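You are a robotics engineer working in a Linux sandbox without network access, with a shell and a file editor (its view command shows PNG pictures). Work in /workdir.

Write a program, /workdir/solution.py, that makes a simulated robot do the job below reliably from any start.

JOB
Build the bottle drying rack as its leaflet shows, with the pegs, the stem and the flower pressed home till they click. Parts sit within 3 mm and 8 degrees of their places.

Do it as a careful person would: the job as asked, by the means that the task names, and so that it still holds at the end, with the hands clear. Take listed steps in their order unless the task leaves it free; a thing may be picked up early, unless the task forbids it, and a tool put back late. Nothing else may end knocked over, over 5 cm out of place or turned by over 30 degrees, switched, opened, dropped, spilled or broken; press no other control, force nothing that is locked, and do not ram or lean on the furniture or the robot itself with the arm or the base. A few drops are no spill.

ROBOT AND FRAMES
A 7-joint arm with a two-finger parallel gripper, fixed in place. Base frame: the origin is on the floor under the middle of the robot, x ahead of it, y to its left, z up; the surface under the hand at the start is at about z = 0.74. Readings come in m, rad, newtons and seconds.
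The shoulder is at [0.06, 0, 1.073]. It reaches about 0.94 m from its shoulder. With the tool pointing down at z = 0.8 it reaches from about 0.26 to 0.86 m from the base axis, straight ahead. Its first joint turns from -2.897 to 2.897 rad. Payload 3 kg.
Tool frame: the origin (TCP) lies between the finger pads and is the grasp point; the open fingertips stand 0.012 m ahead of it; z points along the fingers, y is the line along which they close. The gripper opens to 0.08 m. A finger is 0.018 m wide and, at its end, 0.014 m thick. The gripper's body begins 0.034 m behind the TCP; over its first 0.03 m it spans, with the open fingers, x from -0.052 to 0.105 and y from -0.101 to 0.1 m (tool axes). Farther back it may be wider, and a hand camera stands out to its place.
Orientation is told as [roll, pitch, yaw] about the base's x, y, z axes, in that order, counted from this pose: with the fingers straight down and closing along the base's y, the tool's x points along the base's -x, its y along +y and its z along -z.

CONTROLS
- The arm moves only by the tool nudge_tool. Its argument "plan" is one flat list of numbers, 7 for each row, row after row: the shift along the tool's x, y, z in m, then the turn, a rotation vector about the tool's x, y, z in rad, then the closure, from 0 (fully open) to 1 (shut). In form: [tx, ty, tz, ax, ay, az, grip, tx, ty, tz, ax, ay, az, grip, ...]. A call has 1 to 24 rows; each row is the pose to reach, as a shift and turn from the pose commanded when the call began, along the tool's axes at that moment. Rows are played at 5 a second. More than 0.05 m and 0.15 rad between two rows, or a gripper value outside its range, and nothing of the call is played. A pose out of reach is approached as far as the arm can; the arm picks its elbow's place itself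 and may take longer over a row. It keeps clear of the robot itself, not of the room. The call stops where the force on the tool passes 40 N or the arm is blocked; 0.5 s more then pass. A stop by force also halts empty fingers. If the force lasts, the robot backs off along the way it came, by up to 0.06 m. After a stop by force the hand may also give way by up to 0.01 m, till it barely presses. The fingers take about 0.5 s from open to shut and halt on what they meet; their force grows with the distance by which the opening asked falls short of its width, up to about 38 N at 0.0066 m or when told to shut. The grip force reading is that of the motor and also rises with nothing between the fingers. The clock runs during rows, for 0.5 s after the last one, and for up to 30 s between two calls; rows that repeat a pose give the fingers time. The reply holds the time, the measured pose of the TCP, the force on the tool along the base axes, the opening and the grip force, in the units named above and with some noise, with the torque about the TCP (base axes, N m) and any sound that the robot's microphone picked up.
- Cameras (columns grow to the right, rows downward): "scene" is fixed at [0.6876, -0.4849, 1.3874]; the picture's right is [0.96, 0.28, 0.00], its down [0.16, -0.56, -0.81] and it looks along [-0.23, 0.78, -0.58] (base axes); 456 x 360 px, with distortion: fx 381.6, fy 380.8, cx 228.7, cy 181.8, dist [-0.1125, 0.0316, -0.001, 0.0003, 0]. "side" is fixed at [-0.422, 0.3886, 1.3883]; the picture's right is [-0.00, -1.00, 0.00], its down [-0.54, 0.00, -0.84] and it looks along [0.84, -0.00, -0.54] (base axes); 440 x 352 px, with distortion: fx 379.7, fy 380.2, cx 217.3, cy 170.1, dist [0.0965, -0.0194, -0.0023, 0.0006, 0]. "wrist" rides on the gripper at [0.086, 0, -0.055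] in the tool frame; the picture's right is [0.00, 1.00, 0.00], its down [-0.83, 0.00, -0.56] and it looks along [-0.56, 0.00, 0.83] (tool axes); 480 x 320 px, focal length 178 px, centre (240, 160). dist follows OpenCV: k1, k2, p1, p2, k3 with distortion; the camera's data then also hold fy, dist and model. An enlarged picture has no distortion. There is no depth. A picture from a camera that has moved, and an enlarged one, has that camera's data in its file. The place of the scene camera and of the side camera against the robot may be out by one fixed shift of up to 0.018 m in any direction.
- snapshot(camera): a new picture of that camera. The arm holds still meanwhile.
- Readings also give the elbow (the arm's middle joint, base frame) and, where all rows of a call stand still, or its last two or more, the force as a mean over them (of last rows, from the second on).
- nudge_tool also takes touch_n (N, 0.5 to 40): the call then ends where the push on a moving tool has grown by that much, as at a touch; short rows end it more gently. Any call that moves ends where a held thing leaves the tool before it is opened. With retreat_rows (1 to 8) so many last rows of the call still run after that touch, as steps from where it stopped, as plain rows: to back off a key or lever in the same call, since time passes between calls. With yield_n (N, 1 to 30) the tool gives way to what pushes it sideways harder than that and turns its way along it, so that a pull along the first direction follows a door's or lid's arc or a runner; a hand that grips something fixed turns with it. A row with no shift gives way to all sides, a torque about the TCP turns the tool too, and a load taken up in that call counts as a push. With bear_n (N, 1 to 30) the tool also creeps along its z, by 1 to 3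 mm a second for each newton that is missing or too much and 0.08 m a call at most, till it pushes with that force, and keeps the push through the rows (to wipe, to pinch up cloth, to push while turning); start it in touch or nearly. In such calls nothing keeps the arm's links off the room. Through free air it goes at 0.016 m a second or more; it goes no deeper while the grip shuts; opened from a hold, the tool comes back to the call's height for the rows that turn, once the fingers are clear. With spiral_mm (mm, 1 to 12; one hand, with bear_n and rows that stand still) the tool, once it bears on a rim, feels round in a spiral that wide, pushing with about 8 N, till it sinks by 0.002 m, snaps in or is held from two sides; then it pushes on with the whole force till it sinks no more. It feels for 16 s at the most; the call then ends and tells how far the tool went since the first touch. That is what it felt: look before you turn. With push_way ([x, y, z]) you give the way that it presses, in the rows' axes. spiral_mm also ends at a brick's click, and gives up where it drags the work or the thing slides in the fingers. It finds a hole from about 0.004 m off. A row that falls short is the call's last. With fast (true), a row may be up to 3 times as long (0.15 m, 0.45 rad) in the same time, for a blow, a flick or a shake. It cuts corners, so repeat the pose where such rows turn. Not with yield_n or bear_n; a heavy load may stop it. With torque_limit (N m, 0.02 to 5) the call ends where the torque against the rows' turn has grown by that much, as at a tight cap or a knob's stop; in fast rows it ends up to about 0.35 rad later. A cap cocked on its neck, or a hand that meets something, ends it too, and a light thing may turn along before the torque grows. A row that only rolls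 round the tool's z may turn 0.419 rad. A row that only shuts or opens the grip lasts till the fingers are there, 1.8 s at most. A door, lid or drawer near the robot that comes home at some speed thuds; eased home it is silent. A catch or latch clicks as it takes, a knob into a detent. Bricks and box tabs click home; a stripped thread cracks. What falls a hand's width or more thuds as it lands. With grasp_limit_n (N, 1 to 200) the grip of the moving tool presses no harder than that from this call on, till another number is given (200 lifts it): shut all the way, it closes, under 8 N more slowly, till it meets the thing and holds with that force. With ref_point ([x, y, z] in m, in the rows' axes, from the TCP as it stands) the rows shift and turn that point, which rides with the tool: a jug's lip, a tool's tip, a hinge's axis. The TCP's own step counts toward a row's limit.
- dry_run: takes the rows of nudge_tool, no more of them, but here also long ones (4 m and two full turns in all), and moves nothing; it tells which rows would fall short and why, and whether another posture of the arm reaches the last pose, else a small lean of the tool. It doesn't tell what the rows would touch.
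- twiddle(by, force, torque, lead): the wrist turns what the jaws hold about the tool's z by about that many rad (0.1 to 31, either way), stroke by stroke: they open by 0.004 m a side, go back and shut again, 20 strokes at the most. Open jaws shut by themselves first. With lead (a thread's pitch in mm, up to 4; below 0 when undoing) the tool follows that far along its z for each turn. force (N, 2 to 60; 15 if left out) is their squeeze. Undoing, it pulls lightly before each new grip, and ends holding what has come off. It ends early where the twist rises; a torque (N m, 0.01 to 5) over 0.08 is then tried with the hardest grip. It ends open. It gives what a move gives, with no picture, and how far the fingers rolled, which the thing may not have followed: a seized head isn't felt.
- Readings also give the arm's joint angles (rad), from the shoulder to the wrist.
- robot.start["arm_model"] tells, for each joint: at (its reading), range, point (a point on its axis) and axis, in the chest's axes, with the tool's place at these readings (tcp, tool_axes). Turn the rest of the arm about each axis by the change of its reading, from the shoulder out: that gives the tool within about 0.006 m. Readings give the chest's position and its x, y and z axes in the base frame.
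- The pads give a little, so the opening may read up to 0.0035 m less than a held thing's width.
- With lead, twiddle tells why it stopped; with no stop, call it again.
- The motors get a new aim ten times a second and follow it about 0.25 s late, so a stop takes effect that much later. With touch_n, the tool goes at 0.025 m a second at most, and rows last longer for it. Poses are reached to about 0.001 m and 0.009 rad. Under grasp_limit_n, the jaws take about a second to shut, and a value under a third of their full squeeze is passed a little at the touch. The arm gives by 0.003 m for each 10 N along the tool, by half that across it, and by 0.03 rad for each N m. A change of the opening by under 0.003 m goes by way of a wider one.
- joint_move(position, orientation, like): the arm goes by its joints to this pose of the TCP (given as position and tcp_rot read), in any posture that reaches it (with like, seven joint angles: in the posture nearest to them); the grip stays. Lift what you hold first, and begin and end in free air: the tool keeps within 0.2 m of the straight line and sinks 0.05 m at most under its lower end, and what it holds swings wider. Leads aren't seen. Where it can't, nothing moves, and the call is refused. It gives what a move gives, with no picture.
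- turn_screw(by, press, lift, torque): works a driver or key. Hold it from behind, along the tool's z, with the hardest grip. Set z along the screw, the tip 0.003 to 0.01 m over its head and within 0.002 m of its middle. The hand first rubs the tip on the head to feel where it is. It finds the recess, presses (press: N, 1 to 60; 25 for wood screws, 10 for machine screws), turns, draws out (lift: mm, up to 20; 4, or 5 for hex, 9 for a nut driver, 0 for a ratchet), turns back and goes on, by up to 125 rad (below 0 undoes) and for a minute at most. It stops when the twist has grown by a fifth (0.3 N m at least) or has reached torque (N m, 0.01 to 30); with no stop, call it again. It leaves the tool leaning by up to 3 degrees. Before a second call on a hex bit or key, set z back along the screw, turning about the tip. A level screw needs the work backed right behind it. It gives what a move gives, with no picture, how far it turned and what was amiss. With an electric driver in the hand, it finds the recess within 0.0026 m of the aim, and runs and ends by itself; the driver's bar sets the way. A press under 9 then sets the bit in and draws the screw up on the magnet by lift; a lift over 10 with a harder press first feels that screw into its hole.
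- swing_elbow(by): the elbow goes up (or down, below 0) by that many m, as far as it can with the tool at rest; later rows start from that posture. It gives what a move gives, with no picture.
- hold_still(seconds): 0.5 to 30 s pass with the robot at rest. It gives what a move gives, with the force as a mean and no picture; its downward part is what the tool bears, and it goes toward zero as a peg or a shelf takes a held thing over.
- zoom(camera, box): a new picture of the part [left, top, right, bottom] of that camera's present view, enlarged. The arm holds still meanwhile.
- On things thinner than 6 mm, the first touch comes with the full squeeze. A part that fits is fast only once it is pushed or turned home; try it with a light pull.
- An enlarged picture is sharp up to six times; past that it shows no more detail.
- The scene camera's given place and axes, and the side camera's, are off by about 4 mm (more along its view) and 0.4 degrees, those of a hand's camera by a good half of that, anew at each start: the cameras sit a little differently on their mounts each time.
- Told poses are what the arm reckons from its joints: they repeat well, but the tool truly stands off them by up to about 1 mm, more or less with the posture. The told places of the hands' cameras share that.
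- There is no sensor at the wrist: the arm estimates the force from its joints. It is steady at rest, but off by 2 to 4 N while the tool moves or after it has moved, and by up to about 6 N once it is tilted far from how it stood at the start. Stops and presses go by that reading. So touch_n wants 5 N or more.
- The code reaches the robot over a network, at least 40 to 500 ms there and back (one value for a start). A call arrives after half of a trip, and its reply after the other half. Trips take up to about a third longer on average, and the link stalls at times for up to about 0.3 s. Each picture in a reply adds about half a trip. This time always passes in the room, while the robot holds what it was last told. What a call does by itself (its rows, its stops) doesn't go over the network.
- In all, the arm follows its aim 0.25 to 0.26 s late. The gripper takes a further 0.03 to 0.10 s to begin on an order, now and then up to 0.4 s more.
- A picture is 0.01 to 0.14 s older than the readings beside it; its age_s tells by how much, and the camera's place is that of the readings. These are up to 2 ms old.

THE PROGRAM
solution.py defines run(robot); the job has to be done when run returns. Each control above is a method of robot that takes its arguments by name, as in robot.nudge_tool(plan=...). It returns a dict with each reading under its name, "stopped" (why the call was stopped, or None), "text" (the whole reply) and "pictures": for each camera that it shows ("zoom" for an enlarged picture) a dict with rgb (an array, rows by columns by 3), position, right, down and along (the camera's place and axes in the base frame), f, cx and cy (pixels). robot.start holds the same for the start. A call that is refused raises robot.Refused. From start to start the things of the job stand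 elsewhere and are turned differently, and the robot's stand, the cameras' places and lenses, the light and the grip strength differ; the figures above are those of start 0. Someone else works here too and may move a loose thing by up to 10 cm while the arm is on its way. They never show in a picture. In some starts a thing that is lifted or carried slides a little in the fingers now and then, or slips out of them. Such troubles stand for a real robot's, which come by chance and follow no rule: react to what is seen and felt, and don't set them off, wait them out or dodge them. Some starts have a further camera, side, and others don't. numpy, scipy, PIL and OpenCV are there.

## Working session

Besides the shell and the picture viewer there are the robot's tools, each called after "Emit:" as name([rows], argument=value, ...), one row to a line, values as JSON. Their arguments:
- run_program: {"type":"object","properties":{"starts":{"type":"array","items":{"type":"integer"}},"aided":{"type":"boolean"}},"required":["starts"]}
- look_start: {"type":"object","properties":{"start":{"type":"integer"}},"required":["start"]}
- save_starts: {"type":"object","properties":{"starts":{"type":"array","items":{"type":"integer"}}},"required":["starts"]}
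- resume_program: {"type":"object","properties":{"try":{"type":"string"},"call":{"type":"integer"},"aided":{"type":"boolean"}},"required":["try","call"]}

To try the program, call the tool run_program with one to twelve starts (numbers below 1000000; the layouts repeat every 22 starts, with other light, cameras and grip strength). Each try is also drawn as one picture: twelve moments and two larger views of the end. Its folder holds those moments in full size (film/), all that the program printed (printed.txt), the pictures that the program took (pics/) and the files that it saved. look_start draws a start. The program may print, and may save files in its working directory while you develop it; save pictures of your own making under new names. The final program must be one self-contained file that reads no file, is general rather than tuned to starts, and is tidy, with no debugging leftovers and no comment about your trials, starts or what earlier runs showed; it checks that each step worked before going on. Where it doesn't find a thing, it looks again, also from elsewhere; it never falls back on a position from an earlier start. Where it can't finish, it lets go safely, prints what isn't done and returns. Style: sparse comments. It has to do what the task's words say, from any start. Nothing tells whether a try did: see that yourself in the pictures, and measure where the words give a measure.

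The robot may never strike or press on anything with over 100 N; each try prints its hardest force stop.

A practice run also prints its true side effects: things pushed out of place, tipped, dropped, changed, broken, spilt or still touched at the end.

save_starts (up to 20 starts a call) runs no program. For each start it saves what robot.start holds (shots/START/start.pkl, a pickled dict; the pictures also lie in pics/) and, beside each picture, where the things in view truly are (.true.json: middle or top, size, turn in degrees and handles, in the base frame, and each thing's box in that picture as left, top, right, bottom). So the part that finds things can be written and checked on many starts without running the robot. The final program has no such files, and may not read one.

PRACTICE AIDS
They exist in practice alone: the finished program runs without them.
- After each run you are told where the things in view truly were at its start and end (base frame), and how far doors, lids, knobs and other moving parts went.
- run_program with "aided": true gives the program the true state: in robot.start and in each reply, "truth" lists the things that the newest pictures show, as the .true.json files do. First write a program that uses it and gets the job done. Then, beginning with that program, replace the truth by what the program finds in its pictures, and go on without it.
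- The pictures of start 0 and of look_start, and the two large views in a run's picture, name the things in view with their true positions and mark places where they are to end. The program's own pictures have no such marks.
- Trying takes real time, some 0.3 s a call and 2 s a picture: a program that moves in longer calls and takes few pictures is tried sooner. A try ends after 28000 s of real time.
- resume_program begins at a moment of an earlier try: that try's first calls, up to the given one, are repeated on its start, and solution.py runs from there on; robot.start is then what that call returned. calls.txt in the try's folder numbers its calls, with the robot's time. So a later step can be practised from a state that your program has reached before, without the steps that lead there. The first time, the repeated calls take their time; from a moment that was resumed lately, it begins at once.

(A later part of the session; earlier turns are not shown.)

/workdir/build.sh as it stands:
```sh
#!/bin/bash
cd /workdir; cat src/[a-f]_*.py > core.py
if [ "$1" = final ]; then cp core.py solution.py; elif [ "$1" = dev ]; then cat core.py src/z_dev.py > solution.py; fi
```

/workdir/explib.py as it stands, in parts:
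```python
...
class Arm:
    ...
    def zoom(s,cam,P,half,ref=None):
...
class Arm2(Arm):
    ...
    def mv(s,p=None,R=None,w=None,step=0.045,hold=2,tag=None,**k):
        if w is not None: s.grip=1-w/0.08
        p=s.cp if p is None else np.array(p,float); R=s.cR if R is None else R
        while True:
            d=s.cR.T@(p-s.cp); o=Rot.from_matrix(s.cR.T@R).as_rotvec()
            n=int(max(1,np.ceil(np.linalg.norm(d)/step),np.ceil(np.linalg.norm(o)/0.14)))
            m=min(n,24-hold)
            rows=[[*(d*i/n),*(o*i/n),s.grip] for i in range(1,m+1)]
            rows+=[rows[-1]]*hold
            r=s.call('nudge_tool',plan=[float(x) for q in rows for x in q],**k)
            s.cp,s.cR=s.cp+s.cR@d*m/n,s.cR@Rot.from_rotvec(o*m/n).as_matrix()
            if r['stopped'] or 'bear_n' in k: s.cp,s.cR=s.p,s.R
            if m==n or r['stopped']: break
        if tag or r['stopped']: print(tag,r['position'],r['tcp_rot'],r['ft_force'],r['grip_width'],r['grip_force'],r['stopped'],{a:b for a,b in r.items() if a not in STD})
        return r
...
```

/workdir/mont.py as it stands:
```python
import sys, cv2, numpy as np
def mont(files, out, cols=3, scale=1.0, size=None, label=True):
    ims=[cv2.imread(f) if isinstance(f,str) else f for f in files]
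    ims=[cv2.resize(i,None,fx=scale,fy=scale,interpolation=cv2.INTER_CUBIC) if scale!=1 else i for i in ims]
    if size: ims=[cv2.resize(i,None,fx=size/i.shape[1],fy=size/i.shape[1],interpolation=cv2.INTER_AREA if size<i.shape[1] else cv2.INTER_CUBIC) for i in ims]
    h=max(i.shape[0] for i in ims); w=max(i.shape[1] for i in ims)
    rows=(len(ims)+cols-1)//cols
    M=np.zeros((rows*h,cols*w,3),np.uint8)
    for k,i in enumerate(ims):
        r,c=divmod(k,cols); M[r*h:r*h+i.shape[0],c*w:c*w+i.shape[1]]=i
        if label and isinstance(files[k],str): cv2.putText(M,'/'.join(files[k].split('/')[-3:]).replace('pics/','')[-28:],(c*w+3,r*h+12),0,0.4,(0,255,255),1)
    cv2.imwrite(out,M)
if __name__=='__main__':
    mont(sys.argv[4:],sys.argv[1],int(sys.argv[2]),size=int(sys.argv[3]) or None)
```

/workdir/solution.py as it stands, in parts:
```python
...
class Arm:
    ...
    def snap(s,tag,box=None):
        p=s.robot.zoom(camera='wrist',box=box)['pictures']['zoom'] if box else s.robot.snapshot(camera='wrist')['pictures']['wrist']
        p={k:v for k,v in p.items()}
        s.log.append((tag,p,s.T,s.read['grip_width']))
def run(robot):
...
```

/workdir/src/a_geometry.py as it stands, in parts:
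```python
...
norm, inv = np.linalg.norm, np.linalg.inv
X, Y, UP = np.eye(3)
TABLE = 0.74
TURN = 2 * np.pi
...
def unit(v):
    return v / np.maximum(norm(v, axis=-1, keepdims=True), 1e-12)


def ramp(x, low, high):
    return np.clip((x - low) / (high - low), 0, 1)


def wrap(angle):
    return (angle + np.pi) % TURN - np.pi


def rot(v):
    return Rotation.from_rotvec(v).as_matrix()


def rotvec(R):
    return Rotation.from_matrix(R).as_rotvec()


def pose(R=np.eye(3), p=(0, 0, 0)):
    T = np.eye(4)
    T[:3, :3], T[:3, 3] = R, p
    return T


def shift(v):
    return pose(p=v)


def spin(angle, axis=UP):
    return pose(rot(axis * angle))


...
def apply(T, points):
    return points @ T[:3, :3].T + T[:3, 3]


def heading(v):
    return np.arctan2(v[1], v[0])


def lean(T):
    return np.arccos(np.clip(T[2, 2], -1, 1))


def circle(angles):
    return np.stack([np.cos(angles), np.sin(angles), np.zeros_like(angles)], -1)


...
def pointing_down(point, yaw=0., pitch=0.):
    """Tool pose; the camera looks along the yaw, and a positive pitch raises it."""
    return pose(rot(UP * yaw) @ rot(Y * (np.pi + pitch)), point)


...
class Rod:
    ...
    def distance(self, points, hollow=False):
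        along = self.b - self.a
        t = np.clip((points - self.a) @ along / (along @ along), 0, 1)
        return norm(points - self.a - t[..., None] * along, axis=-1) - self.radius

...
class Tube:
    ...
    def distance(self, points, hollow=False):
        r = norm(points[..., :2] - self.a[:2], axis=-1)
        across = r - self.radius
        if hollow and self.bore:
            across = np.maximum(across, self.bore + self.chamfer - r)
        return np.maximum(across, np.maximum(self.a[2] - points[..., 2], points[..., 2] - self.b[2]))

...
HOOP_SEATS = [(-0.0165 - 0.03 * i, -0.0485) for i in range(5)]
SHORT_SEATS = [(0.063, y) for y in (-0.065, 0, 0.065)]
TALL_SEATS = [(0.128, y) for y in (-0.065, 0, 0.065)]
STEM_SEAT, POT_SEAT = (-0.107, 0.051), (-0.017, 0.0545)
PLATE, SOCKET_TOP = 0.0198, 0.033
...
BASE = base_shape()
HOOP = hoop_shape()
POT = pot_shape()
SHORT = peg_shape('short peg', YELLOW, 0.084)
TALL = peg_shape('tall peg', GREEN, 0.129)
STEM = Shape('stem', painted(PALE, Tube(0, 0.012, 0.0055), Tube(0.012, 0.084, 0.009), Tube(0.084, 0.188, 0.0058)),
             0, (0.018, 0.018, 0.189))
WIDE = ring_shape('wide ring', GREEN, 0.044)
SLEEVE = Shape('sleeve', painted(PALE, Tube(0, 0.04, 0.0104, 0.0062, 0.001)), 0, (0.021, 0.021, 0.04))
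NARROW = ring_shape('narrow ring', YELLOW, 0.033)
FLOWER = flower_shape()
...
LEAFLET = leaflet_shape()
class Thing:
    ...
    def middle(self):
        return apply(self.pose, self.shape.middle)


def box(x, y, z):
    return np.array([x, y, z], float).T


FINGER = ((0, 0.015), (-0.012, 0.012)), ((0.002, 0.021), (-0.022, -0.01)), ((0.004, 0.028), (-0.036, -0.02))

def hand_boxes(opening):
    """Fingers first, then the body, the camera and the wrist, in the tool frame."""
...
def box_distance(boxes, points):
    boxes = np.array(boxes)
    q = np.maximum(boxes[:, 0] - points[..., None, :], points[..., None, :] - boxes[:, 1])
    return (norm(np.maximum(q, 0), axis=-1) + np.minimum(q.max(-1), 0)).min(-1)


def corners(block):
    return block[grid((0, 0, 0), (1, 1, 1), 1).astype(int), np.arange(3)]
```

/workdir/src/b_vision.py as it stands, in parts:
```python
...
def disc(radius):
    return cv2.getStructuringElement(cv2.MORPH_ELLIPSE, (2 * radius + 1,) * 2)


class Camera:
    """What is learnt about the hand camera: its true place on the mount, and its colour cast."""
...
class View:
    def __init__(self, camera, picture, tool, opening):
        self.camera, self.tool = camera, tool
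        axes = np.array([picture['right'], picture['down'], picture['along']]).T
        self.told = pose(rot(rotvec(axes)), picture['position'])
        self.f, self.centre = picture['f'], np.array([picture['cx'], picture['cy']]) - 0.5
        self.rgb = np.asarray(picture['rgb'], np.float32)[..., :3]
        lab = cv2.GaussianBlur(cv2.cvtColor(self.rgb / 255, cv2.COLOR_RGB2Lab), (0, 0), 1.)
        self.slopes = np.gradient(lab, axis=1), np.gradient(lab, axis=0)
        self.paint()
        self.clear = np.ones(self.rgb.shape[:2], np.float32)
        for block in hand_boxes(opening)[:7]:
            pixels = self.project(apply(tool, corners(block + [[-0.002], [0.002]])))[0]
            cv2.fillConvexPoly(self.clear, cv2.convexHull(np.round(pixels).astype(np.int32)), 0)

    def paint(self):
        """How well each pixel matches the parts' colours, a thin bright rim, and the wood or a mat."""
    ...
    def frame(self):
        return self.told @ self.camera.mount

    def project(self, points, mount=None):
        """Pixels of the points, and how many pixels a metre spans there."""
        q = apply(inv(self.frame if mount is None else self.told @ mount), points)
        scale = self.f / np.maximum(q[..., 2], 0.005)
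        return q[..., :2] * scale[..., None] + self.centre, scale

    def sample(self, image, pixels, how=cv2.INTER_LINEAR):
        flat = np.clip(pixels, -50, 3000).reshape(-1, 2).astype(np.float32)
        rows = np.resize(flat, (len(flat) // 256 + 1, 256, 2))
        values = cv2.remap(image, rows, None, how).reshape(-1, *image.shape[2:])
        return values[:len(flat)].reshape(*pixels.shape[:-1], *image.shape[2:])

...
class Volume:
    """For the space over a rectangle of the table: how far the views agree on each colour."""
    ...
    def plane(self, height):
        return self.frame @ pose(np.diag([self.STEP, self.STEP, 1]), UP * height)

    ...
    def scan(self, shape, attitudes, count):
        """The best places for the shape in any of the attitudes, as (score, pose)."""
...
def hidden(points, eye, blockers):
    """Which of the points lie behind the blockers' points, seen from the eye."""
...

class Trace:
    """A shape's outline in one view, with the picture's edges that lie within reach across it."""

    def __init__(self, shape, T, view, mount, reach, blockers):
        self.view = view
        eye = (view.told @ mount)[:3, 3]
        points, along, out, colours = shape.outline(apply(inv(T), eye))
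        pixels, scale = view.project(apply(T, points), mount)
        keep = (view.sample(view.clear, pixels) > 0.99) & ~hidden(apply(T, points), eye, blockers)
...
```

```bash
cd /workdir && cat > src/c_arm.py <<'E'


# ---------------------------------------------------------------- arm

SHOULDER = np.array([0.06, 0, 1.073])
DOWN = pointing_down(0)[:3, :3]
WIDEST = 0.08


class Setback(Exception):
    """A step did not go as it should."""


def posture(tool):
    """The tool's tilt, and its yaw counted from the middle of the wrist's range."""
    tilt = unit(np.cross(tool[:3, 2], UP)) * np.arccos(np.clip(-tool[2, 2], -1, 1))
    return tilt, wrap(heading(rot(-tilt) @ -tool[:3, 0]) - heading(tool[:3, 3] - SHOULDER) - TURN / 8)


def stretch(tool):
    """How far the arm has to reach from its shoulder to its wrist."""
    wrist = tool[:3, 3] - 0.21 * tool[:3, 2] - SHOULDER
    along = wrist @ tool[:3, 2]
    return np.hypot(along, np.sqrt(max(wrist @ wrist - along ** 2, 0)) - 0.088)


def line(start, goal, step=0.04):
    """Poses from the start to the goal that keep the wrist within its range."""
    (tilt, yaw), (last_tilt, last_yaw) = posture(start), posture(goal)
    a, b = start[:3, 3], goal[:3, 3]
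    turn = abs(last_yaw - yaw) + norm(last_tilt - tilt) + norm((b - a)[:2]) / 0.3
    count = int(np.ceil(max(norm(b - a) / step, turn / 0.125, 1)))
    path = []
    for t in np.arange(1, count + 1) / count:
        point = a + (b - a) * t
        upright = pointing_down(point, yaw + (last_yaw - yaw) * t + heading(point - SHOULDER) + TURN / 8)
        path.append(pose(rot(tilt + (last_tilt - tilt) * t) @ upright[:3, :3], point))
    return path


def raised(T, height):
    return shift(UP * height) @ T


class Arm:
    def __init__(self, robot):
        self.robot, self.reading = robot, robot.start
        self.camera = Camera()
        self.opening = WIDEST
        self.clicked = False

    @property
    def tool(self):
        return pose(Rotation.from_euler('xyz', self.reading['tcp_rot']).as_matrix() @ DOWN, self.reading['position'])

    @property
    def width(self):
        return self.reading['grip_width']

    @property
    def push(self):
        return self.reading['ft_force'][2]

    def rows(self, start, path):
        steps = [inv(start) @ T for T in path]
        return [float(x) for step in steps for x in (*step[:3, 3], *rotvec(step[:3, :3]), 1 - self.opening / WIDEST)]

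    def play(self, path, **options):
        """Runs through the poses; returns why it stopped, if it did."""
        start = self.tool
        for i in range(0, len(path), 24):
            rows = path[i:i + 24]
            self.reading = self.robot.nudge_tool(plan=self.rows(start, rows), **options)
            self.clicked |= 'snap' in str(self.reading.get('heard'))
            if self.reading['stopped']:
                return self.reading['stopped']
            start = rows[-1]

    def move(self, goal, step=0.04):
        stopped = self.play(line(self.tool, goal, step) + [goal])
        if stopped:
            raise Setback(stopped)

    def settle(self, goal, point=np.zeros(3)):
        """Moves to the goal, then trims the place of a point that rides with the tool."""
        self.move(goal, 0.015)
        for _ in range(3):
            error = apply(goal, point) - apply(self.tool, point)
            if norm(error) < 0.0003:
                break
            self.move(shift(error) @ self.tool)

    def feel(self, way, force, step=0.002):
        """Shifts the tool slowly; tells whether a touch ended that."""
        start = self.tool
        count = int(np.ceil(norm(way) / step))
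        return bool(self.play([shift(way * (i + 1) / count) @ start for i in range(count)], touch_n=force))

    def grip(self, opening):
        self.opening = min(opening, WIDEST)
        self.play([self.tool])

    def look(self, points=None):
        """A picture from the hand, enlarged around the points if there are any."""
        if points is None:
            picture = self.robot.snapshot(camera='wrist')['pictures']['wrist']
        else:
            picture = self.robot.zoom(camera='wrist', box=self.box_around(points))['pictures']['zoom']
        return View(self.camera, picture, self.tool, self.width)

    def box_around(self, points):
        first = self.robot.start
        wide = first['pictures']['wrist']
        size = np.array(wide['rgb'].shape[1::-1])
        q = apply(inv(self.tool @ MOUNT), points)
        pixels = np.clip(q[:, :2] / np.maximum(q[:, 2:], 0.01) * wide['f'] + size / 2, 0, size)
        half = size / 2 * np.clip(((np.ptp(pixels, axis=0) + 16) / size).max(), 1 / 6, 0.98)
        centre = np.clip((pixels.min(0) + pixels.max(0)) / 2, half, size - half)
        return [float(x) for x in (*(centre - half), *(centre + half))]
E
cat > src/d_scene.py <<'E'


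# ---------------------------------------------------------------- scene

class Seat:
    """A part's place on the base. It enters there at the height of the mouth."""

    def __init__(self, shape, at, foot, mouth, clicks=False):
        self.shape, self.local, self.depth, self.clicks = shape, shift(np.r_[at, foot]), mouth - foot, clicks
        self.on_stem = mouth > SOCKET_TOP
        self.filled = False


def rack_seats():
    """In the order of the leaflet."""
    top = 0.209
    return ([Seat(HOOP, at, PLATE, SOCKET_TOP) for at in HOOP_SEATS] + [Seat(POT, POT_SEAT, PLATE, 0.029)]
            + [Seat(shape, at, 0.021, SOCKET_TOP, True)
               for shape, seats in ((SHORT, SHORT_SEATS), (TALL, TALL_SEATS), (STEM, [STEM_SEAT])) for at in seats]
            + [Seat(shape, STEM_SEAT, foot, top, shape is FLOWER)
               for shape, foot in ((WIDE, 0.105), (SLEEVE, 0.131), (NARROW, 0.171), (FLOWER, 0.199))])


def polar(radius, azimuth, height, pitch=0.2):
    return pointing_down(circle(azimuth) * radius + UP * height, azimuth, pitch)


def near(points, centre, radius):
    return points[norm(points[:, :2] - centre[:2], axis=1) < radius]


class Scene:
    """Where the base, the parts and the obstacles are."""
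    HIGH = 1.12

    def __init__(self, arm):
        self.arm = arm
        self.seats = rack_seats()
        self.base = self.leaflet = None
        self.loose, self.doubt = [], np.zeros((0, 3))

    def built(self):
        return [Thing(seat.shape, self.base @ seat.local) for seat in self.seats if seat.filled]

    def points(self, but=(), base=True):
        """The surfaces of all known things."""
        things = self.loose + self.built() + [self.leaflet] + [Thing(BASE, self.base)] * base
        return np.concatenate([np.zeros((0, 3))] + [thing.skin for thing in things if thing and thing not in but])

    def view_from(self, tool, points=None):
        self.arm.move(tool)
        return self.arm.look(points)

    def rise(self):
        self.arm.move(raised(self.arm.tool, self.HIGH - self.arm.tool[2, 3]))

    def find_base(self, views):
        volume = Volume(views, shift(X * 0.25), (1.2, 1.7))
        places = volume.scan(BASE, [raised(spin(a), TABLE) for a in BASE.turns(0.09)], 3)
        blockers = lambda T: np.concatenate([np.zeros((0, 3))] + [
            apply(T @ seat.local, seat.shape.skin) for seat in self.seats if seat.filled])
        fits = [fit(BASE, T, views, [0.005, 0.005, 0.001, 0.003, 0.003, 0.04], 0.008, blockers(T)) for _, T in places]
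        base, quality = max(fits, key=lambda found: found[1], default=(None, 0))
        return base if quality > 0.45 else None

    def begin(self):
        self.rise()
        first = heading(self.arm.tool[:3, 3])
        views = []
        for azimuth in [first] + sorted(np.arange(-2, 3) * 0.6, key=lambda a: abs(a - first / 2)):
            views.append(self.view_from(polar(0.5, azimuth, self.HIGH)))
            self.base = self.find_base(views) if len(views) > 1 else None
            if self.base is not None:
                break
        else:
            raise Setback('the base is not to be seen')
        views = self.sweep()
        self.calibrate(views)
        self.take_stock(views)

    def sweep(self, offset=0.):
        azimuth = heading(self.base[:3, 3]) + offset
        arcs = ([polar(0.5 + offset / 3, azimuth + a, self.HIGH) for a in np.linspace(-0.77, 0.77, 5)]
                + [polar(0.72 + offset / 5, azimuth + a, self.HIGH - 0.02) for a in np.linspace(0.58, -0.58, 4)])
        return [self.view_from(tool) for tool in arcs]

    def calibrate(self, views):
        """Circles over the base to learn how the camera sits on the hand."""
        self.base = self.find_base(views) if self.find_base(views) is not None else self.base
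        centre, azimuth = self.base[:3, 3] * [1, 1, 0], heading(self.base[:3, 3])
        sockets = apply(self.base, BASE.inside[:, :3])
        self.arm.move(pointing_down(centre + UP * 1.1, azimuth - TURN / 4))
        postures = [(0.95, yaw, 0) for yaw in np.arange(-1, 3) * TURN / 4] + [(0.99, 0, 0.5), (0.99, 0, -0.2)]
        close = [self.view_from(pointing_down(centre + UP * z, azimuth + yaw, pitch), sockets)
                 for z, yaw, pitch in postures]
        self.base, quality = calibrate(self.arm.camera, self.base, close + views[5:])
        if quality < 0.5:
            raise Setback('the base does not look as it should')
        for view in views:
            view.paint()

    def survey(self, offset=0.):
        self.rise()
        views = self.sweep(offset)
        base = self.find_base(views)
        self.base = self.base if base is None else base
        self.take_stock(views)

    def take_stock(self, views):
        volume = Volume(views, spin(heading(self.base[:3, 3])) @ shift(X * 0.56), (0.85, 1.5))
        places = volume.scan(LEAFLET, [raised(spin(a), TABLE) for a in np.arange(-0.9, 0.9, 0.06)], 2)
        fits = [fit(LEAFLET, T, views, [0.02, 0.02, 0.001, 0.002, 0.02, 0.06], 0.02) for _, T in places]
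        T, quality = max(fits, key=lambda found: found[1], default=(None, 0))
        if quality > 0.3:
            self.leaflet = Thing(LEAFLET, T)
        self.map_table(volume)
        self.loose = []
        for shape in dict.fromkeys(seat.shape for seat in self.seats):
            wanted = sum(seat.shape is shape and not seat.filled for seat in self.seats)
            if wanted:
                self.loose += self.find(shape, wanted, volume)

    def map_table(self, volume):
        """Parts are sought on the table; what borders it, except in front, may be a wall."""
        table = volume.table()
        outline = apply(inv(volume.plane(0)) @ self.base, corners(box((-0.18, 0.18), (-0.12, 0.12), (0, 0))))
        cv2.fillConvexPoly(table, cv2.convexHull(np.int32(outline[:, :2])), 1)
        volume.allowed = cv2.dilate(table, disc(4))
        lattice = np.zeros_like(table)
        lattice[::5, ::5] = 1
        bare = volume.places(table & lattice)
        beyond = volume.places(cv2.dilate(table, disc(45)) & (1 - table) & lattice)
        back = max(circle(np.arange(0, TURN, 0.02)), key=lambda way: np.quantile(bare @ way, 0.005))
        beyond = beyond[beyond @ back > np.quantile(bare @ back, 0.005) + 0.03]
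        if self.leaflet:
            x, y, _ = apply(inv(self.leaflet.pose), beyond).T
            beyond = beyond[(x < -0.03) | (abs(y) > 0.24)]
        self.doubt = np.concatenate([beyond + UP * z for z in (0.81, 0.84, 0.87)])

    def find(self, shape, wanted, volume):
        found = []
        for score, T in volume.scan(shape, [raised(spin(a), TABLE + 0.003) for a in shape.turns(0.2)], wanted + 3):
            if score < 0.25 or any(norm(thing.middle - apply(T, shape.middle)) < 0.02 for thing in self.built()):
                continue
            starts = [T @ spin(a) for a in shape.turns(0.4)] if shape is FLOWER else [T]
            fits = [fit(shape, start, volume.views, [0.004, 0.004, 0.003, 0.06, 0.06, 0.2], 0.005) for start in starts]
            T, quality = max(fits, key=lambda found: found[1])
            found.append((score * quality, Thing(shape, T)))
        found.sort(key=lambda pair: -pair[0])
        return [thing for merit, thing in found[:wanted] if merit > 0.22]

    def check(self, view, centre):
        """Makes sure that the loose parts around the centre are still where they were."""
        for thing in self.loose:
            if norm(thing.middle[:2] - centre[:2]) < 0.25 and presence(thing, view, self.points([thing])) < 0.3:
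                raise Setback(f'the {thing.shape.name} has been moved')
E
cat > src/e_plan.py <<'E'


# ---------------------------------------------------------------- planning

class Grasp:
    """The tool's pose in a part's frame, the part's width there, and the opening to come with."""

    def __init__(self, shape, point, yaw, pitch, width, slack, cost=0.):
        self.local = pointing_down(point, yaw, pitch)
        self.width, self.opening = width, min(width + 2 * slack, WIDEST)
        own = apply(inv(self.local), shape.skin)
        self.fits = (box_distance(hand_boxes(self.opening), own).min() > 0.001
                     and box_distance(hand_boxes(width + 0.006), own).min() > -0.0005)
        self.cost = cost + 0.6 * pitch ** 2


def grasps(shape):
    heights, yaws, width, slack = {
        HOOP: ([0.073], [TURN / 4], 0.008, 0.009),
        POT: ([0.066], [0], 0.054, 0.012),
        SHORT: ([0.065], [0], 0.0124, 0.009),
        TALL: ([0.11], [0], 0.0124, 0.009),
        STEM: ([0.174], [0], 0.0116, 0.009),
        WIDE: ([0.027, 0.03], [0, 0.2, -0.2], 0.025, 0.005),
        SLEEVE: ([0.034], [0], 0.021, 0.008),
        NARROW: ([0.027, 0.03], [0, 0.2, -0.2], 0.025, 0.005),
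        FLOWER: ([0.016], [TURN / 4, -TURN / 4], 0.04, 0.009)}[shape]
    pitches = np.array([0, 0.17, -0.17, 0.35, -0.35, 0.55, -0.55])
    options = [Grasp(shape, UP * height, yaw, pitch, width, slack, 0.05 * (i + bool(j and shape is not FLOWER)))
               for i, height in enumerate(heights) for j, yaw in enumerate(yaws) for pitch in pitches]
    return sorted((grasp for grasp in options if grasp.fits), key=lambda grasp: grasp.cost)


def room(tool, opening, points):
    """The gap between the hand and the points or the table; the fingers need less of it."""
    boxes = hand_boxes(opening)
    q = apply(inv(tool), points)
    q = q[(q[:, 2] < 0.04) & (abs(q[:, :2]) < 0.15).all(1)]
    lowest = [apply(tool, corners(block))[:, 2].min() - TABLE for block in boxes]
    return min(2.5 * box_distance(boxes[:6], q).min(initial=min(lowest[:6])),
               box_distance(boxes[6:], q).min(initial=min(lowest[6:])))


class Site:
    """The surroundings of a place where the hand has to work while it sees a target."""

    def __init__(self, scene, target, but=()):
        self.target = target
        self.points = near(scene.points(but), target[0], 0.26)
        self.doubt = near(scene.doubt, target[0], 0.2)
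        self.screens = near(scene.points(but, base=False), target[0], 0.16)

    def cost(self, tool, opening, lift):
        wrist, reach = abs(posture(tool)[1]), max(stretch(tool), stretch(raised(tool, 0.12)))
        if wrist > 2.65 or reach > 0.705 or tool[2, 2] > -0.5:
            return np.inf
        gap = room(tool, opening, self.points)
        if gap < 0.001:
            return np.inf
        eye = (raised(tool, lift) @ MOUNT)[:3, 3]
        blind = np.mean([Rod(eye, point, 0.004).distance(self.screens).min(initial=1) < 0 for point in self.target])
        walls = (box_distance(hand_boxes(opening), apply(inv(tool), self.doubt)) < 0.018).sum()
        return (np.exp(-gap / 0.008) + 0.3 * blind + 0.5 * walls / (walls + 5) + 0.001 * walls
                + 0.1 * ramp(wrist, 2.2, 2.65) + 0.2 * ramp(reach, 0.68, 0.705)
                + 0.01 * abs(posture(tool)[1] + TURN / 8))


def picking(thing, site, grasp):
    """The best of the part's equal turns to take it in, as (cost, pose)."""
    turns = thing.shape.turns(TURN) if thing.shape.fold == 1 else symmetries(thing.shape)
    return min(((site.cost(T @ grasp.local, grasp.opening, 0.04), T) for T in (thing.pose @ spin(a) for a in turns)),
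               key=lambda option: option[0])


def symmetries(shape):
    count = shape.fold or 24
    return np.arange(count) * TURN / count


def fall(seat, held):
    """How far above its seat a part has to be let go, so that the stem stays clear of the hand."""
    stem = Rod(-UP * 0.05, UP * (seat.depth - 0.004), 0.006)
    axis = np.linspace(stem.a, stem.b, 40)
    for height in np.arange(0, seat.depth - 0.012, 0.002) if seat.on_stem else []:
        if box_distance(hand_boxes(0.03)[6:], apply(held, axis - UP * height)).min() > stem.radius + 0.003:
            return height
    return max(seat.depth - 0.012, 0) * seat.on_stem


def placing(scene, seat, held, opening):
    """The best turn to put a part in its seat in, as (cost, pose in the base's frame)."""
    home = scene.base @ seat.local
    rim = circle(np.arange(6) * TURN / 6) * 0.008 + UP * seat.depth
    site = Site(scene, apply(home, rim))
    if seat.on_stem:
        axis = norm(apply(inv(home), site.points)[:, :2], axis=1) < 0.01
        site.points = site.points[~axis]
        site.screens = site.screens[norm(apply(inv(home), site.screens)[:, :2], axis=1) > 0.01]
    height = fall(seat, held)
    options = [(site.cost(raised(home @ spin(a), height) @ inv(held), opening, seat.depth + 0.012 - height), a)
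               for a in symmetries(seat.shape)]
    cost, turn = min(options)
    return cost, seat.local @ spin(turn)


def choose(scene, seat):
    """The loose part and the grasp that suit the seat best, as (thing, its pose, grasp)."""
    best, choice = np.inf, None
    things = [thing for thing in scene.loose if thing.shape is seat.shape]
    sites = [Site(scene, apply(thing.pose, np.outer([0.5, 0.2, 0.9], UP * seat.shape.height)), [thing])
             for thing in things]
    for grasp in grasps(seat.shape):
        if grasp.cost >= best:
            break
        later = grasp.cost + placing(scene, seat, inv(grasp.local), grasp.width + 0.01)[0]
        for thing, site in zip(things, sites):
            if later < best:
                cost, T = picking(thing, site, grasp)
                if later + cost < best:
                    best, choice = later + cost, (thing, T, grasp)
    if choice is None:
        raise Setback(f'no {seat.shape.name} is within reach')
    return choice


def headroom(scene, start, goal, opening, load):
    """The least height at which the hand and its load get from over the start to over the goal."""
    points = np.r_[scene.points(), scene.doubt]
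    boxes = hand_boxes(opening) + ([] if load is None else [np.array([load.min(0), load.max(0)])])
    height = max(start[2, 3], goal[2, 3])
    for tool in [start] + line(start, goal, 0.02):
        around = near(points, tool[:3, 3], 0.26)
        while height < Scene.HIGH:
            q = apply(inv(raised(tool, height - tool[2, 3])), around)
            if box_distance(boxes, q).min(initial=1) > 0.016:
                break
            height += 0.008
    return height
E
cat > src/f_task.py <<'E'


# ---------------------------------------------------------------- task

class Builder:
    def __init__(self, robot):
        self.arm = Arm(robot)
        self.scene = Scene(self.arm)
        self.held = None

    def travel(self, goal, least=0.):
        """Goes over everything to a pose above the goal."""
        arm = self.arm
        load = self.held and self.held.skin
        height = headroom(self.scene, arm.tool, raised(goal, least), arm.width, load)
        if height > arm.tool[2, 3] + 0.002:
            arm.move(raised(arm.tool, height - arm.tool[2, 3]), 0.025)
        arm.move(raised(goal, height - goal[2, 3]), 0.03)

    def fetch(self, seat):
        arm, scene, shape = self.arm, self.scene, seat.shape
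        thing, T, grasp = choose(scene, seat)
        thing.pose = T
        arm.grip(grasp.opening)
        self.travel(T @ grasp.local, 0.1)
        scene.check(arm.look(), thing.middle)
        blockers = near(scene.points([thing]), thing.middle, 0.2)
        views = [arm.look(thing.skin)]
        spread = [0.003, 0.003, 0.0015, 0.03, 0.03, 0.1 * bool(shape.fold)]
        T, quality = fit(shape, thing.pose, views, spread, 0.005, blockers)
        if quality < 0.35:
            raise Setback(f'the {shape.name} is not where it was')
        arm.move(raised(T @ grasp.local, 0.036), 0.02)
        views.append(arm.look(thing.skin))
        thing.pose, quality = fit(shape, T, views, spread, 0.003, blockers)
        if quality < 0.35:
            raise Setback(f'the {shape.name} is not where it was')
        goal = thing.pose @ grasp.local
        arm.move(raised(goal, 0.034))
        if arm.feel(goal[:3, 3] - arm.tool[:3, 3], 10, 0.004):
            raise Setback(f'the hand met something at the {shape.name}')
        arm.settle(goal)
        arm.grip(0)
        if abs(arm.width + 0.001 - grasp.width) > 0.0035:
            raise Setback(f'the grasp missed the {shape.name}')
        local = inv(arm.tool) @ thing.pose
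        offset = apply(local, grasp.local[:3, 3])
        self.held, self.grasp = Thing(shape, shift(-Y * offset[1]) @ local), grasp
        scene.loose.remove(thing)
        arm.move(raised(arm.tool, 0.03), 0.01)

    def see_held(self, view, blockers):
        held, tool = self.held, self.arm.tool
        spread = np.array([0.001, 0.0005, 0.001, 0.02, 0.02, 0.02 * bool(held.shape.fold)])
        T, quality = fit(held.shape, tool @ held.pose, [view], spread, 0.003, blockers, tool)
        if quality < 0.3:
            raise Setback(f'the {held.shape.name} is not in the hand as it should be')
        held.pose = inv(tool) @ T

    def see_base(self, view, at, reach):
        scene = self.scene
        blockers = np.r_[near(scene.points(base=False), at, 0.3), apply(self.arm.tool, self.held.skin)]
        spread = np.array([0.6, 0.6, 0.1, 0.6, 0.6, 3]) * reach
        base, quality = fit(BASE, scene.base, [view], spread, reach, blockers, shift(at))
        if quality < 0.35:
            raise Setback('the base is not where it was')
        scene.base = base

    def install(self, seat):
        arm, scene, held = self.arm, self.scene, self.held
        _, local = placing(scene, seat, held.pose, self.grasp.width + 0.01)

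        def tool_at(height):
            return raised(scene.base @ local, height) @ inv(held.pose)

        def mouth():
            return apply(scene.base @ local, UP * seat.depth)

        self.travel(tool_at(seat.depth), 0.04)
        view = arm.look()
        scene.check(view, mouth())
        self.see_base(view, mouth(), 0.004)
        self.see_held(arm.look(apply(arm.tool, held.skin)), ())
        arm.move(tool_at(seat.depth + 0.012), 0.015)
        for attempt in range(4):
            region = np.r_[apply(arm.tool, held.skin), mouth() + circle(np.arange(8) * TURN / 8) * 0.045]
            view = arm.look(region)
            self.see_base(view, mouth(), 0.002)
            self.see_held(view, near(scene.points(base=False), mouth(), 0.15))
            arm.settle(tool_at(seat.depth + 0.003), held.pose[:3, 3])
            stop = fall(seat, held.pose)
            arm.clicked = False
            touched = arm.feel(-UP * (seat.depth + 0.003 - stop + 0.002 * (stop == 0)), 8)
            height = (arm.tool @ held.pose)[2, 3] - (scene.base @ local)[2, 3]
            note('lowered', touched, round(height, 4), 'of', seat.depth, arm.clicked, arm.reading['ft_force'])
            if height < max(stop + 0.003, seat.depth - 0.004):
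                break
            arm.move(raised(arm.tool, 0.008), 0.004)
        else:
            raise Setback(f'the {seat.shape.name} does not go in')
        for _ in range(4):
            if arm.clicked or not seat.clicks:
                break
            arm.feel(-UP * 0.004, 15, 0.001)
            note('pressed', arm.clicked, arm.reading['ft_force'])
        if arm.push > 6:
            arm.move(raised(arm.tool, (arm.push - 3) / 3000))
        arm.grip(self.grasp.width + 0.01)
        self.held = None
        seat.filled = True
        arm.move(raised(arm.tool, 0.045), 0.015)

    def build(self):
        self.scene.begin()
        for seat in self.scene.seats:
            self.fetch(seat)
            self.install(seat)


def note(*words):
    print('   ', *words)


def run(robot):
    Builder(robot).build()
E
python3 - <<'E'
p='/workdir/src/a_geometry.py'; s=open(p).read()
s=s.replace('''FINGER = (''','''MOUNT = pose(np.array([[0, -0.827, -0.562], [1, 0, 0], [0, -0.562, 0.827]]), (0.086, 0, -0.055))
FINGER = (''')
open(p,'w').write(s)
p='/workdir/src/b_vision.py'; s=open(p).read()
s=s.replace('''class Trace:''','''def presence(thing, view, blockers):
    """How much of the thing's colour the view shows at its place; 1 if it cannot tell."""
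    points, colours = apply(thing.pose, thing.shape.inside[:, :3]), thing.shape.inside[:, 3].astype(int)
    pixels = view.project(points)[0]
    seen = (view.sample(view.clear, pixels) > 0.99) & ~hidden(points, view.frame[:3, 3], blockers)
    match = view.sample(view.colours, pixels)[np.arange(len(points)), colours]
    return match[seen].mean() if seen.mean() > 0.5 else 1.


class Trace:''')
open(p,'w').write(s)
E
cat > src/z_dev.py <<'E'


# ---- development logging (not part of the final program)
import pickle, time, os, traceback
np.set_printoptions(precision=4, suppress=True, linewidth=200)
_run, _fit, _choose, _headroom = run, fit, choose, headroom
LOG, FITS = [], []


class Spy:
    def __init__(self, robot):
        self.robot, self.start, self.Refused = robot, robot.start, robot.Refused
        LOG.append(('start', {}, robot.start))

    def __getattr__(self, name):
        def call(**k):
            r = getattr(self.robot, name)(**k)
            LOG.append((name, k, r))
            if r.get('stopped') or r.get('heard'):
                print('      #%d t=%s' % (len(LOG) - 1, r.get('t')), name, (r.get('stopped') or '')[:70], '| heard', r.get('heard'), r.get('position'), r.get('ft_force'), r.get('grip_width'))
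            return r
        return call


def overlay(view, shape, T, T0, text):
    z = 2
    im = cv2.resize(np.uint8(view.rgb[..., ::-1] * (.75 + .25 * view.clear[..., None])), None, fx=z, fy=z, interpolation=cv2.INTER_CUBIC)
    P = shape.outline(apply(inv(T), view.frame[:3, 3]))[0]
    for u in view.project(apply(T, P))[0]:
        if abs(u).max() < 3000:
            cv2.circle(im, tuple(np.round((u + .5) * z - .5).astype(int).tolist()), 1, (255, 0, 0), -1)
    cv2.putText(im, text, (5, 20), 0, .7, (0, 0, 255), 2)
    return im


def fit(shape, T, views, spread, reach, blockers=(), pivot=None):
    T2, q = _fit(shape, T, views, spread, reach, blockers, pivot)
    if len(views) < 5:
        at = T[:3, 3] if pivot is None or shape is not BASE else pivot[:3, 3]
        D = T2 @ inv(T); R = views[-1].tool[:3, :3]
        n = len(FITS); FITS.append(0)
        print('      #%d fit%03d %s q %.2f d(tool) %s mm rot %s deg z %.4f' % (len(LOG) - 1, n, shape.name, q, np.round(R.T @ (apply(D, at) - at) * 1e3, 1), np.round(np.degrees(R.T @ rotvec(D[:3, :3])), 1), T2[2, 3]))
        os.makedirs('fits', exist_ok=True)
        cv2.imwrite('fits/%03d.jpg' % n, overlay(views[-1], shape, T2, T, '%03d %s %.2f' % (n, shape.name, q)), [1, 80])
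    return T2, q


def choose(scene, seat):
    t0 = time.time()
    thing, T, grasp = _choose(scene, seat)
    tool = T @ grasp.local
    print('#%d' % (len(LOG) - 1), seat.shape.name, 'at', T[:3, 3], 'lean %.0f' % np.degrees(lean(T)), 'wrist %.2f tilt %.2f stretch %.3f room %.4f' % (posture(tool)[1], norm(posture(tool)[0]), stretch(tool), room(tool, grasp.opening, scene.points([thing]))), '%.1fs' % (time.time() - t0))
    return thing, T, grasp


def run(robot):
    t0 = time.time()
    try:
        _run(Spy(robot))
    except Exception:
        print(traceback.format_exc())
    finally:
        print('calls', len(LOG), 'real %.0f s' % (time.time() - t0), 'sim', [r['t'] for n, k, r in LOG if 't' in r][-1])
        pickle.dump(LOG, open('log.pkl', 'wb'))
E
./build.sh dev && python3 -c "
import solution as s, time
for sh in (s.HOOP,s.POT,s.SHORT,s.TALL,s.STEM,s.WIDE,s.SLEEVE,s.NARROW,s.FLOWER):
    t=time.time(); g=s.grasps(sh); print(sh.name,len(sh.skin),len(g),[round(float(x.cost),2) for x in g],time.time()-t)
import numpy as np
T=s.pointing_down([.5,.2,.9],.7,.3); print(s.posture(T), abs(s.line(s.pointing_down([.4,-.2,1],2,-.2),T)[-1]-T).max())
"
```

```text
hoop 272 7 [0.0, 0.02, 0.02, 0.07, 0.07, 0.18, 0.18] 0.004746913909912109
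pot 912 7 [0.0, 0.02, 0.02, 0.07, 0.07, 0.18, 0.18] 0.013083219528198242
short peg 169 7 [0.0, 0.02, 0.02, 0.07, 0.07, 0.18, 0.18] 0.0030951499938964844
tall peg 244 7 [0.0, 0.02, 0.02, 0.07, 0.07, 0.18, 0.18] 0.004058122634887695
stem 453 7 [0.0, 0.02, 0.02, 0.07, 0.07, 0.18, 0.18] 0.007088661193847656
wide ring 341 42 [0.0, 0.02, 0.02, 0.05, 0.05, 0.05, 0.07, 0.07, 0.07, 0.07, 0.07, 0.07, 0.07, 0.07, 0.1, 0.1, 0.12, 0.12, 0.12, 0.12, 0.12, 0.12, 0.12, 0.12, 0.12, 0.12, 0.17, 0.17, 0.17, 0.17, 0.18, 0.18, 0.23, 0.23, 0.23, 0.23, 0.23, 0.23, 0.28, 0.28, 0.28, 0.28] 0.03543734550476074
sleeve 157 7 [0.0, 0.02, 0.02, 0.07, 0.07, 0.18, 0.18] 0.002935171127319336
narrow ring 297 22 [0.0, 0.02, 0.02, 0.05, 0.05, 0.07, 0.07, 0.07, 0.07, 0.07, 0.07, 0.1, 0.1, 0.12, 0.12, 0.12, 0.12, 0.18, 0.18, 0.23, 0.23, 0.28] 0.022387981414794922
flower 204 14 [0.0, 0.0, 0.02, 0.02, 0.02, 0.02, 0.07, 0.07, 0.07, 0.07, 0.18, 0.18, 0.18, 0.18] 0.0072062015533447266
(array([-0.1933,  0.2295,  0.    ]), np.float64(-0.5120256565243242)) 4.440892098500626e-16
```

Emit:
run_program(starts=[1], aided=true)

```text
start 1: the program ran to its end; ended at 339 s after 182 calls; force stops 0; side effects: dr cup is still touched; picture: runs/015_start1/film.png
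truly, at the start (base frame, m): drying rack base middle [0.547, -0.004, 0.756], turned -94.0 degrees; plate hoop middle [0.422, 0.431, 0.782], turned -92.0 degrees; plate hoop middle [0.42, 0.387, 0.782], turned -92.0 degrees; plate hoop middle [0.418, 0.342, 0.782], turned -92.0 degrees; plate hoop middle [0.416, 0.297, 0.782], turned -92.0 degrees; plate hoop middle [0.414, 0.252, 0.782], turned -92.0 degrees; wide branch ring middle [0.561, 0.429, 0.761], turned 132.0 degrees; narrow branch ring middle [0.591, 0.234, 0.761], turned -90.0 degrees; spacer sleeve middle [0.738, 0.349, 0.76], turned 16.0 degrees; spoon pot middle [0.598, -0.438, 0.784], turned -104.0 degrees; short bottle peg middle [0.418, -0.255, 0.788], turned -90.0 degrees; short bottle peg middle [0.418, -0.415, 0.788], turned -90.0 degrees; short bottle peg middle [0.518, -0.335, 0.788], turned -90.0 degrees; tall bottle peg middle [0.418, -0.335, 0.811], turned -90.0 degrees; tall bottle peg middle [0.518, -0.255, 0.811], turned -90.0 degrees; tall bottle peg middle [0.518, -0.415, 0.811], turned -90.0 degrees
truly, at the end (base frame, m): drying rack base middle [0.547, -0.004, 0.756], turned -94.0 degrees; plate hoop middle [0.507, 0.134, 0.797], turned -93.0 degrees; plate hoop middle [0.506, 0.104, 0.797], turned -93.0 degrees; plate hoop middle [0.504, 0.074, 0.797], turned -93.0 degrees; plate hoop middle [0.502, 0.044, 0.797], turned -93.0 degrees; plate hoop middle [0.5, 0.014, 0.797], turned -93.0 degrees; wide branch ring middle [0.561, 0.429, 0.761], turned 132.0 degrees; narrow branch ring middle [0.591, 0.234, 0.761], turned -90.0 degrees; spacer sleeve middle [0.738, 0.349, 0.76], turned 16.0 degrees; spoon pot middle [0.619, -0.425, 0.784], turned -123.0 degrees; short bottle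 peg middle [0.418, -0.255, 0.788], turned -90.0 degrees; short bottle peg middle [0.418, -0.415, 0.788], turned -90.0 degrees; short bottle peg middle [0.518, -0.335, 0.788], turned -90.0 degrees; tall bottle peg middle [0.418, -0.335, 0.811], turned -90.0 degrees; tall bottle peg middle [0.518, -0.255, 0.811], turned -90.0 degrees; tall bottle peg middle [0.518, -0.415, 0.811], turned -90.0 degrees
.] deg z 0.7393
      #109 fit018 hoop q 0.74 d(tool) [ 0.2 -0.5 -0.1] mm rot [1.1 0.1 1.2] deg z 0.8124
      #111 fit019 base q 0.84 d(tool) [ 0.2 -0.1 -0. ] mm rot [ 0.  -0.1  0. ] deg z 0.7394
      #111 fit020 hoop q 0.75 d(tool) [ 0.1 -0.2 -0.3] mm rot [ 0.1  0.1 -0.1] deg z 0.7850
    lowered False -0.0013 of 0.0132 False [-0.6, -1.9, 4.8]
#115 hoop at [0.4198 0.3919 0.7432] lean 4 wrist -1.65 tilt 0.07 stretch 0.433 room 0.0311 0.0s
      #120 fit021 hoop q 0.83 d(tool) [-0.4 -1.3  0.2] mm rot [ 1.1 -0.4 -0. ] deg z 0.7429
      #122 fit022 hoop q 0.78 d(tool) [-0.2  0.1  0.2] mm rot [-0.  -0.4 -0.1] deg z 0.7427
      #133 fit023 base q 0.83 d(tool) [-0.1  0.2 -0. ] mm rot [0. 0. 0.] deg z 0.7395
      #134 fit024 hoop q 0.76 d(tool) [ 0.  -0.4 -0.1] mm rot [0.9 0.  1.5] deg z 0.8135
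      #136 fit025 base q 0.83 d(tool) [0.  0.1 0.3] mm rot [-0.  -0.  -0.1] deg z 0.7392
      #136 fit026 hoop q 0.76 d(tool) [ 0.7 -0.2 -0. ] mm rot [ 0.2  0.4 -0.1] deg z 0.7849
    lowered False -0.0013 of 0.0132 False [-1.2, -1.8, 4.2]
#143 hoop at [0.4225 0.4368 0.7429] lean 4 wrist -1.71 tilt 0.07 stretch 0.465 room 0.0933 0.0s
      #148 fit027 hoop q 0.82 d(tool) [ 0.5 -1.1 -0.3] mm rot [ 0.9  0.4 -0.3] deg z 0.7430
      #150 fit028 hoop q 0.77 d(tool) [-0.1  0.   0.8] mm rot [-0.2  0.8 -0.1] deg z 0.7423
      #158 fit029 base q 0.82 d(tool) [-0.  -0.1 -0.1] mm rot [ 0.1 -0.   0.1] deg z 0.7394
      #159 fit030 hoop q 0.75 d(tool) [ 0.1 -0.9 -0.1] mm rot [1.2 0.1 1.1] deg z 0.8117
      #161 fit031 base q 0.82 d(tool) [ 0.1 -0.1  0.1] mm rot [ 0.  -0.  -0.1] deg z 0.7394
      #161 fit032 hoop q 0.74 d(tool) [-0.3 -0.4 -0.3] mm rot [ 0.4 -0.1 -0.1] deg z 0.7844
    lowered False -0.0014 of 0.0132 False [-1.0, -1.7, 4.2]
#168 pot at [ 0.5975 -0.4364  0.7439] lean 1 wrist -1.16 tilt 0.01 stretch 0.610 room 0.0211 0.6s
      #173 fit033 pot q 0.74 d(tool) [-0.4  0.4  1.1] mm rot [-0.5 -0.4 -0. ] deg z 0.7428
      #175 fit034 pot q 0.39 d(tool) [-0.1 -0.   0.1] mm rot [ 0.  -0.1 -0. ] deg z 0.7427
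Traceback (most recent call last):
  File "solution.py", line 1176, in run
    _run(Spy(robot))
    ~~~~^^^^^^^^^^^^
  File "solution.py", line 1117, in run
    Builder(robot).build()
    ~~~~~~~~~~~~~~~~~~~~^^
  File "solution.py", line 1108, in build
    self.fetch(seat)
    ~~~~~~~~~~^^^^^^
  File "solution.py", line 1037, in fetch
    raise Setback(f'the grasp missed the {shape.name}')
<run_path>.Setback: the grasp missed the pot

calls 183 real 482 s sim 339.0
```

```bash
cd /workdir && head -40 runs/015_start1/printed.txt; python3 mont.py v/a.png 3 640 runs/015_start1/fits/{000,002,003,004,033,034}.jpg; python3 - <<'E'
import pickle
L=pickle.load(open('/workdir/runs/015_start1/log.pkl','rb'))
for i in range(167,len(L)):
    n,k,r=L[i]
    print(i,n,r.get('t'),r.get('position'),r.get('ft_force'),r.get('grip_width'),[ (t['centre'],t['yaw']) for t in r.get('truth',[]) if 'pot' in t['name']])
E
```

```text
      #5 fit000 base q 0.64 d(tool) [-0.1  0.   1.7] mm rot [-0.1 -0.   1.1] deg z 0.7383
      #5 fit001 base q 0.31 d(tool) [ 4.8 -2.9  2.4] mm rot [-0.1 -0.   1.1] deg z 0.7385
      #5 fit002 base q 0.31 d(tool) [ 3.8 -3.   2.2] mm rot [-0.1 -0.   0.9] deg z 0.7386
#38 hoop at [0.415  0.2555 0.7431] lean 3 wrist -1.45 tilt 0.05 stretch 0.342 room 0.0324 0.1s
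      #42 fit003 hoop q 0.82 d(tool) [0.4 0.3 0.7] mm rot [-0.2  0.4  0.1] deg z 0.7424
      #44 fit004 hoop q 0.79 d(tool) [-0.2  0.   0.4] mm rot [-0.2  0.6 -0.2] deg z 0.7420
      #55 fit005 base q 0.85 d(tool) [ 0.1 -0.4 -0.1] mm rot [0. 0. 0.] deg z 0.7395
      #56 fit006 hoop q 0.78 d(tool) [-0.2 -0.6 -0.2] mm rot [ 1.1 -0.   1.9] deg z 0.8132
      #58 fit007 base q 0.85 d(tool) [ 0.1  0.1 -0.1] mm rot [ 0. -0.  0.] deg z 0.7396
      #58 fit008 hoop q 0.75 d(tool) [ 0.2 -0.5 -0.3] mm rot [ 0.3  0.2 -0.1] deg z 0.7844
    lowered False -0.0016 of 0.0132 False [-2.2, -2.0, 2.6]
#65 hoop at [0.4161 0.3009 0.7429] lean 3 wrist -1.52 tilt 0.05 stretch 0.373 room 0.0311 0.1s
      #70 fit009 hoop q 0.82 d(tool) [-0.4 -0.3  0. ] mm rot [-0.1 -0.4  0.1] deg z 0.7429
      #72 fit010 hoop q 0.76 d(tool) [-0.2  0.1  0.5] mm rot [-0.2  0.2 -0.2] deg z 0.7424
      #83 fit011 base q 0.85 d(tool) [-0.1  0.1  0.2] mm rot [-0.  0. -0.] deg z 0.7395
      #84 fit012 hoop q 0.76 d(tool) [-0.3 -0.3 -0.1] mm rot [ 1.  -0.1  0.9] deg z 0.8145
      #86 fit013 base q 0.85 d(tool) [0.1 0.1 0.1] mm rot [ 0. -0.  0.] deg z 0.7395
      #86 fit014 hoop q 0.75 d(tool) [ 0.4 -0.6 -0.3] mm rot [0.4 0.2 0.1] deg z 0.7843
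    lowered False -0.0016 of 0.0132 False [0.1, -0.9, 2.4]
#93 hoop at [0.4182 0.3459 0.7432] lean 3 wrist -1.58 tilt 0.06 stretch 0.403 room 0.0308 0.1s
      #98 fit015 hoop q 0.84 d(tool) [-0.2 -0.2  0.5] mm rot [ 0.1 -0.2  0.7] deg z 0.7426
      #100 fit016 hoop q 0.80 d(tool) [-0.2  0.   0.2] mm rot [-0.1  0.1 -0.1] deg z 0.7425
      #108 fit017 base q 0.84 d(tool) [-0.2 -0.   0.2] mm rot [ 0. -0. -0.] deg z 0.7393
      #109 fit018 hoop q 0.74 d(tool) [ 0.2 -0.5 -0.1] mm rot [1.1 0.1 1.2] deg z 0.8124
      #111 fit019 base q 0.84 d(tool) [ 0.2 -0.1 -0. ] mm rot [ 0.  -0.1  0. ] deg z 0.7394
      #111 fit020 hoop q 0.75 d(tool) [ 0.1 -0.2 -0.3] mm rot [ 0.1  0.1 -0.1] deg z 0.7850
    lowered False -0.0013 of 0.0132 False [-0.6, -1.9, 4.8]
#115 hoop at [0.4198 0.3919 0.7432] lean 4 wrist -1.65 tilt 0.07 stretch 0.433 room 0.0311 0.0s
      #120 fit021 hoop q 0.83 d(tool) [-0.4 -1.3  0.2] mm rot [ 1.1 -0.4 -0. ] deg z 0.7429
      #122 fit022 hoop q 0.78 d(tool) [-0.2  0.1  0.2] mm rot [-0.  -0.4 -0.1] deg z 0.7427
      #133 fit023 base q 0.83 d(tool) [-0.1  0.2 -0. ] mm rot [0. 0. 0.] deg z 0.7395
      #134 fit024 hoop q 0.76 d(tool) [ 0.  -0.4 -0.1] mm rot [0.9 0.  1.5] deg z 0.8135
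      #136 fit025 base q 0.83 d(tool) [0.  0.1 0.3] mm rot [-0.  -0.  -0.1] deg z 0.7392
      #136 fit026 hoop q 0.76 d(tool) [ 0.7 -0.2 -0. ] mm rot [ 0.2  0.4 -0.1] deg z 0.7849
    lowered False -0.0013 of 0.0132 False [-1.2, -1.8, 4.2]
#143 hoop at [0.4225 0.4368 0.7429] lean 4 wrist -1.71 tilt 0.07 stretch 0.465 room 0.0933 0.0s
      #148 fit027 hoop q 0.82 d(tool) [ 0.5 -1.1 -0.3] mm rot [ 0.9  0.4 -0.3] deg z 0.7430
      #150 fit028 hoop q 0.77 d(tool) [-0.1  0.   0.8] mm rot [-0.2  0.8 -0.1] deg z 0.7423
      #158 fit029 base q 0.82 d(tool) [-0.  -0.1 -0.1] mm rot [ 0.1 -0.   0.1] deg z 0.7394
      #159 fit030 hoop q 0.75 d(tool) [ 0.1 -0.9 -0.1] mm rot [1.2 0.1 1.1] deg z 0.8117
167 nudge_tool 311.8 [0.507, 0.134, 0.8297] [-1.4, -1.4, 1.4] 0.0177 [([0.598, -0.438, 0.784], -104.0)]
168 nudge_tool 313.8 [0.5066, 0.1338, 0.8746] [-0.6, -0.3, -0.3] 0.0177 [([0.598, -0.438, 0.784], -104.0)]
169 nudge_tool 315.9 [0.5066, 0.1338, 0.8745] [-0.5, -0.3, 0.0] 0.0777 [([0.598, -0.438, 0.784], -104.0)]
170 nudge_tool 318.0 [0.5056, 0.1339, 0.9667] [-0.5, -1.4, 2.3] 0.0777 [([0.598, -0.438, 0.784], -104.0)]
171 nudge_tool 323.2 [0.6001, -0.4369, 0.9658] [0.2, 0.1, 1.0] 0.0777 [([0.598, -0.438, 0.784], -104.0)]
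172 snapshot None None None None [([0.598, -0.438, 0.784], -104.0)]
173 zoom None None None None [([0.598, -0.438, 0.784], -104.0)]
174 nudge_tool 327.1 [0.5984, -0.4363, 0.8454] [-0.8, -2.2, 1.4] 0.0777 [([0.64, -0.403, 0.784], -101.0)]
175 zoom None None None None [([0.64, -0.403, 0.784], -101.0)]
176 nudge_tool 329.1 [0.5977, -0.4369, 0.8421] [-0.9, -1.0, 1.0] 0.0777 [([0.64, -0.403, 0.784], -101.0)]
177 nudge_tool 331.9 [0.5984, -0.4365, 0.8086] [1.7, 1.2, 2.1] 0.0777 [([0.64, -0.403, 0.784], -101.0)]
178 nudge_tool 333.3 [0.5977, -0.4374, 0.809] [1.9, 0.8, 1.0] 0.0777 [([0.64, -0.403, 0.784], -101.0)]
179 nudge_tool 334.7 [0.5983, -0.4367, 0.809] [0.7, 0.6, 1.1] 0.0777 [([0.64, -0.403, 0.784], -101.0)]
180 nudge_tool 336.1 [0.5984, -0.4366, 0.8077] [0.1, 0.4, 1.3] 0.0777 [([0.64, -0.403, 0.784], -101.0)]
181 nudge_tool 337.5 [0.5978, -0.4374, 0.8091] [0.2, 0.0, 1.4] 0.0777 [([0.64, -0.403, 0.784], -101.0)]
182 nudge_tool 339.0 [0.5979, -0.4372, 0.8091] [0.0, 0.1, 1.4] 0.0036 [([0.619, -0.425, 0.784], -123.0)]
```

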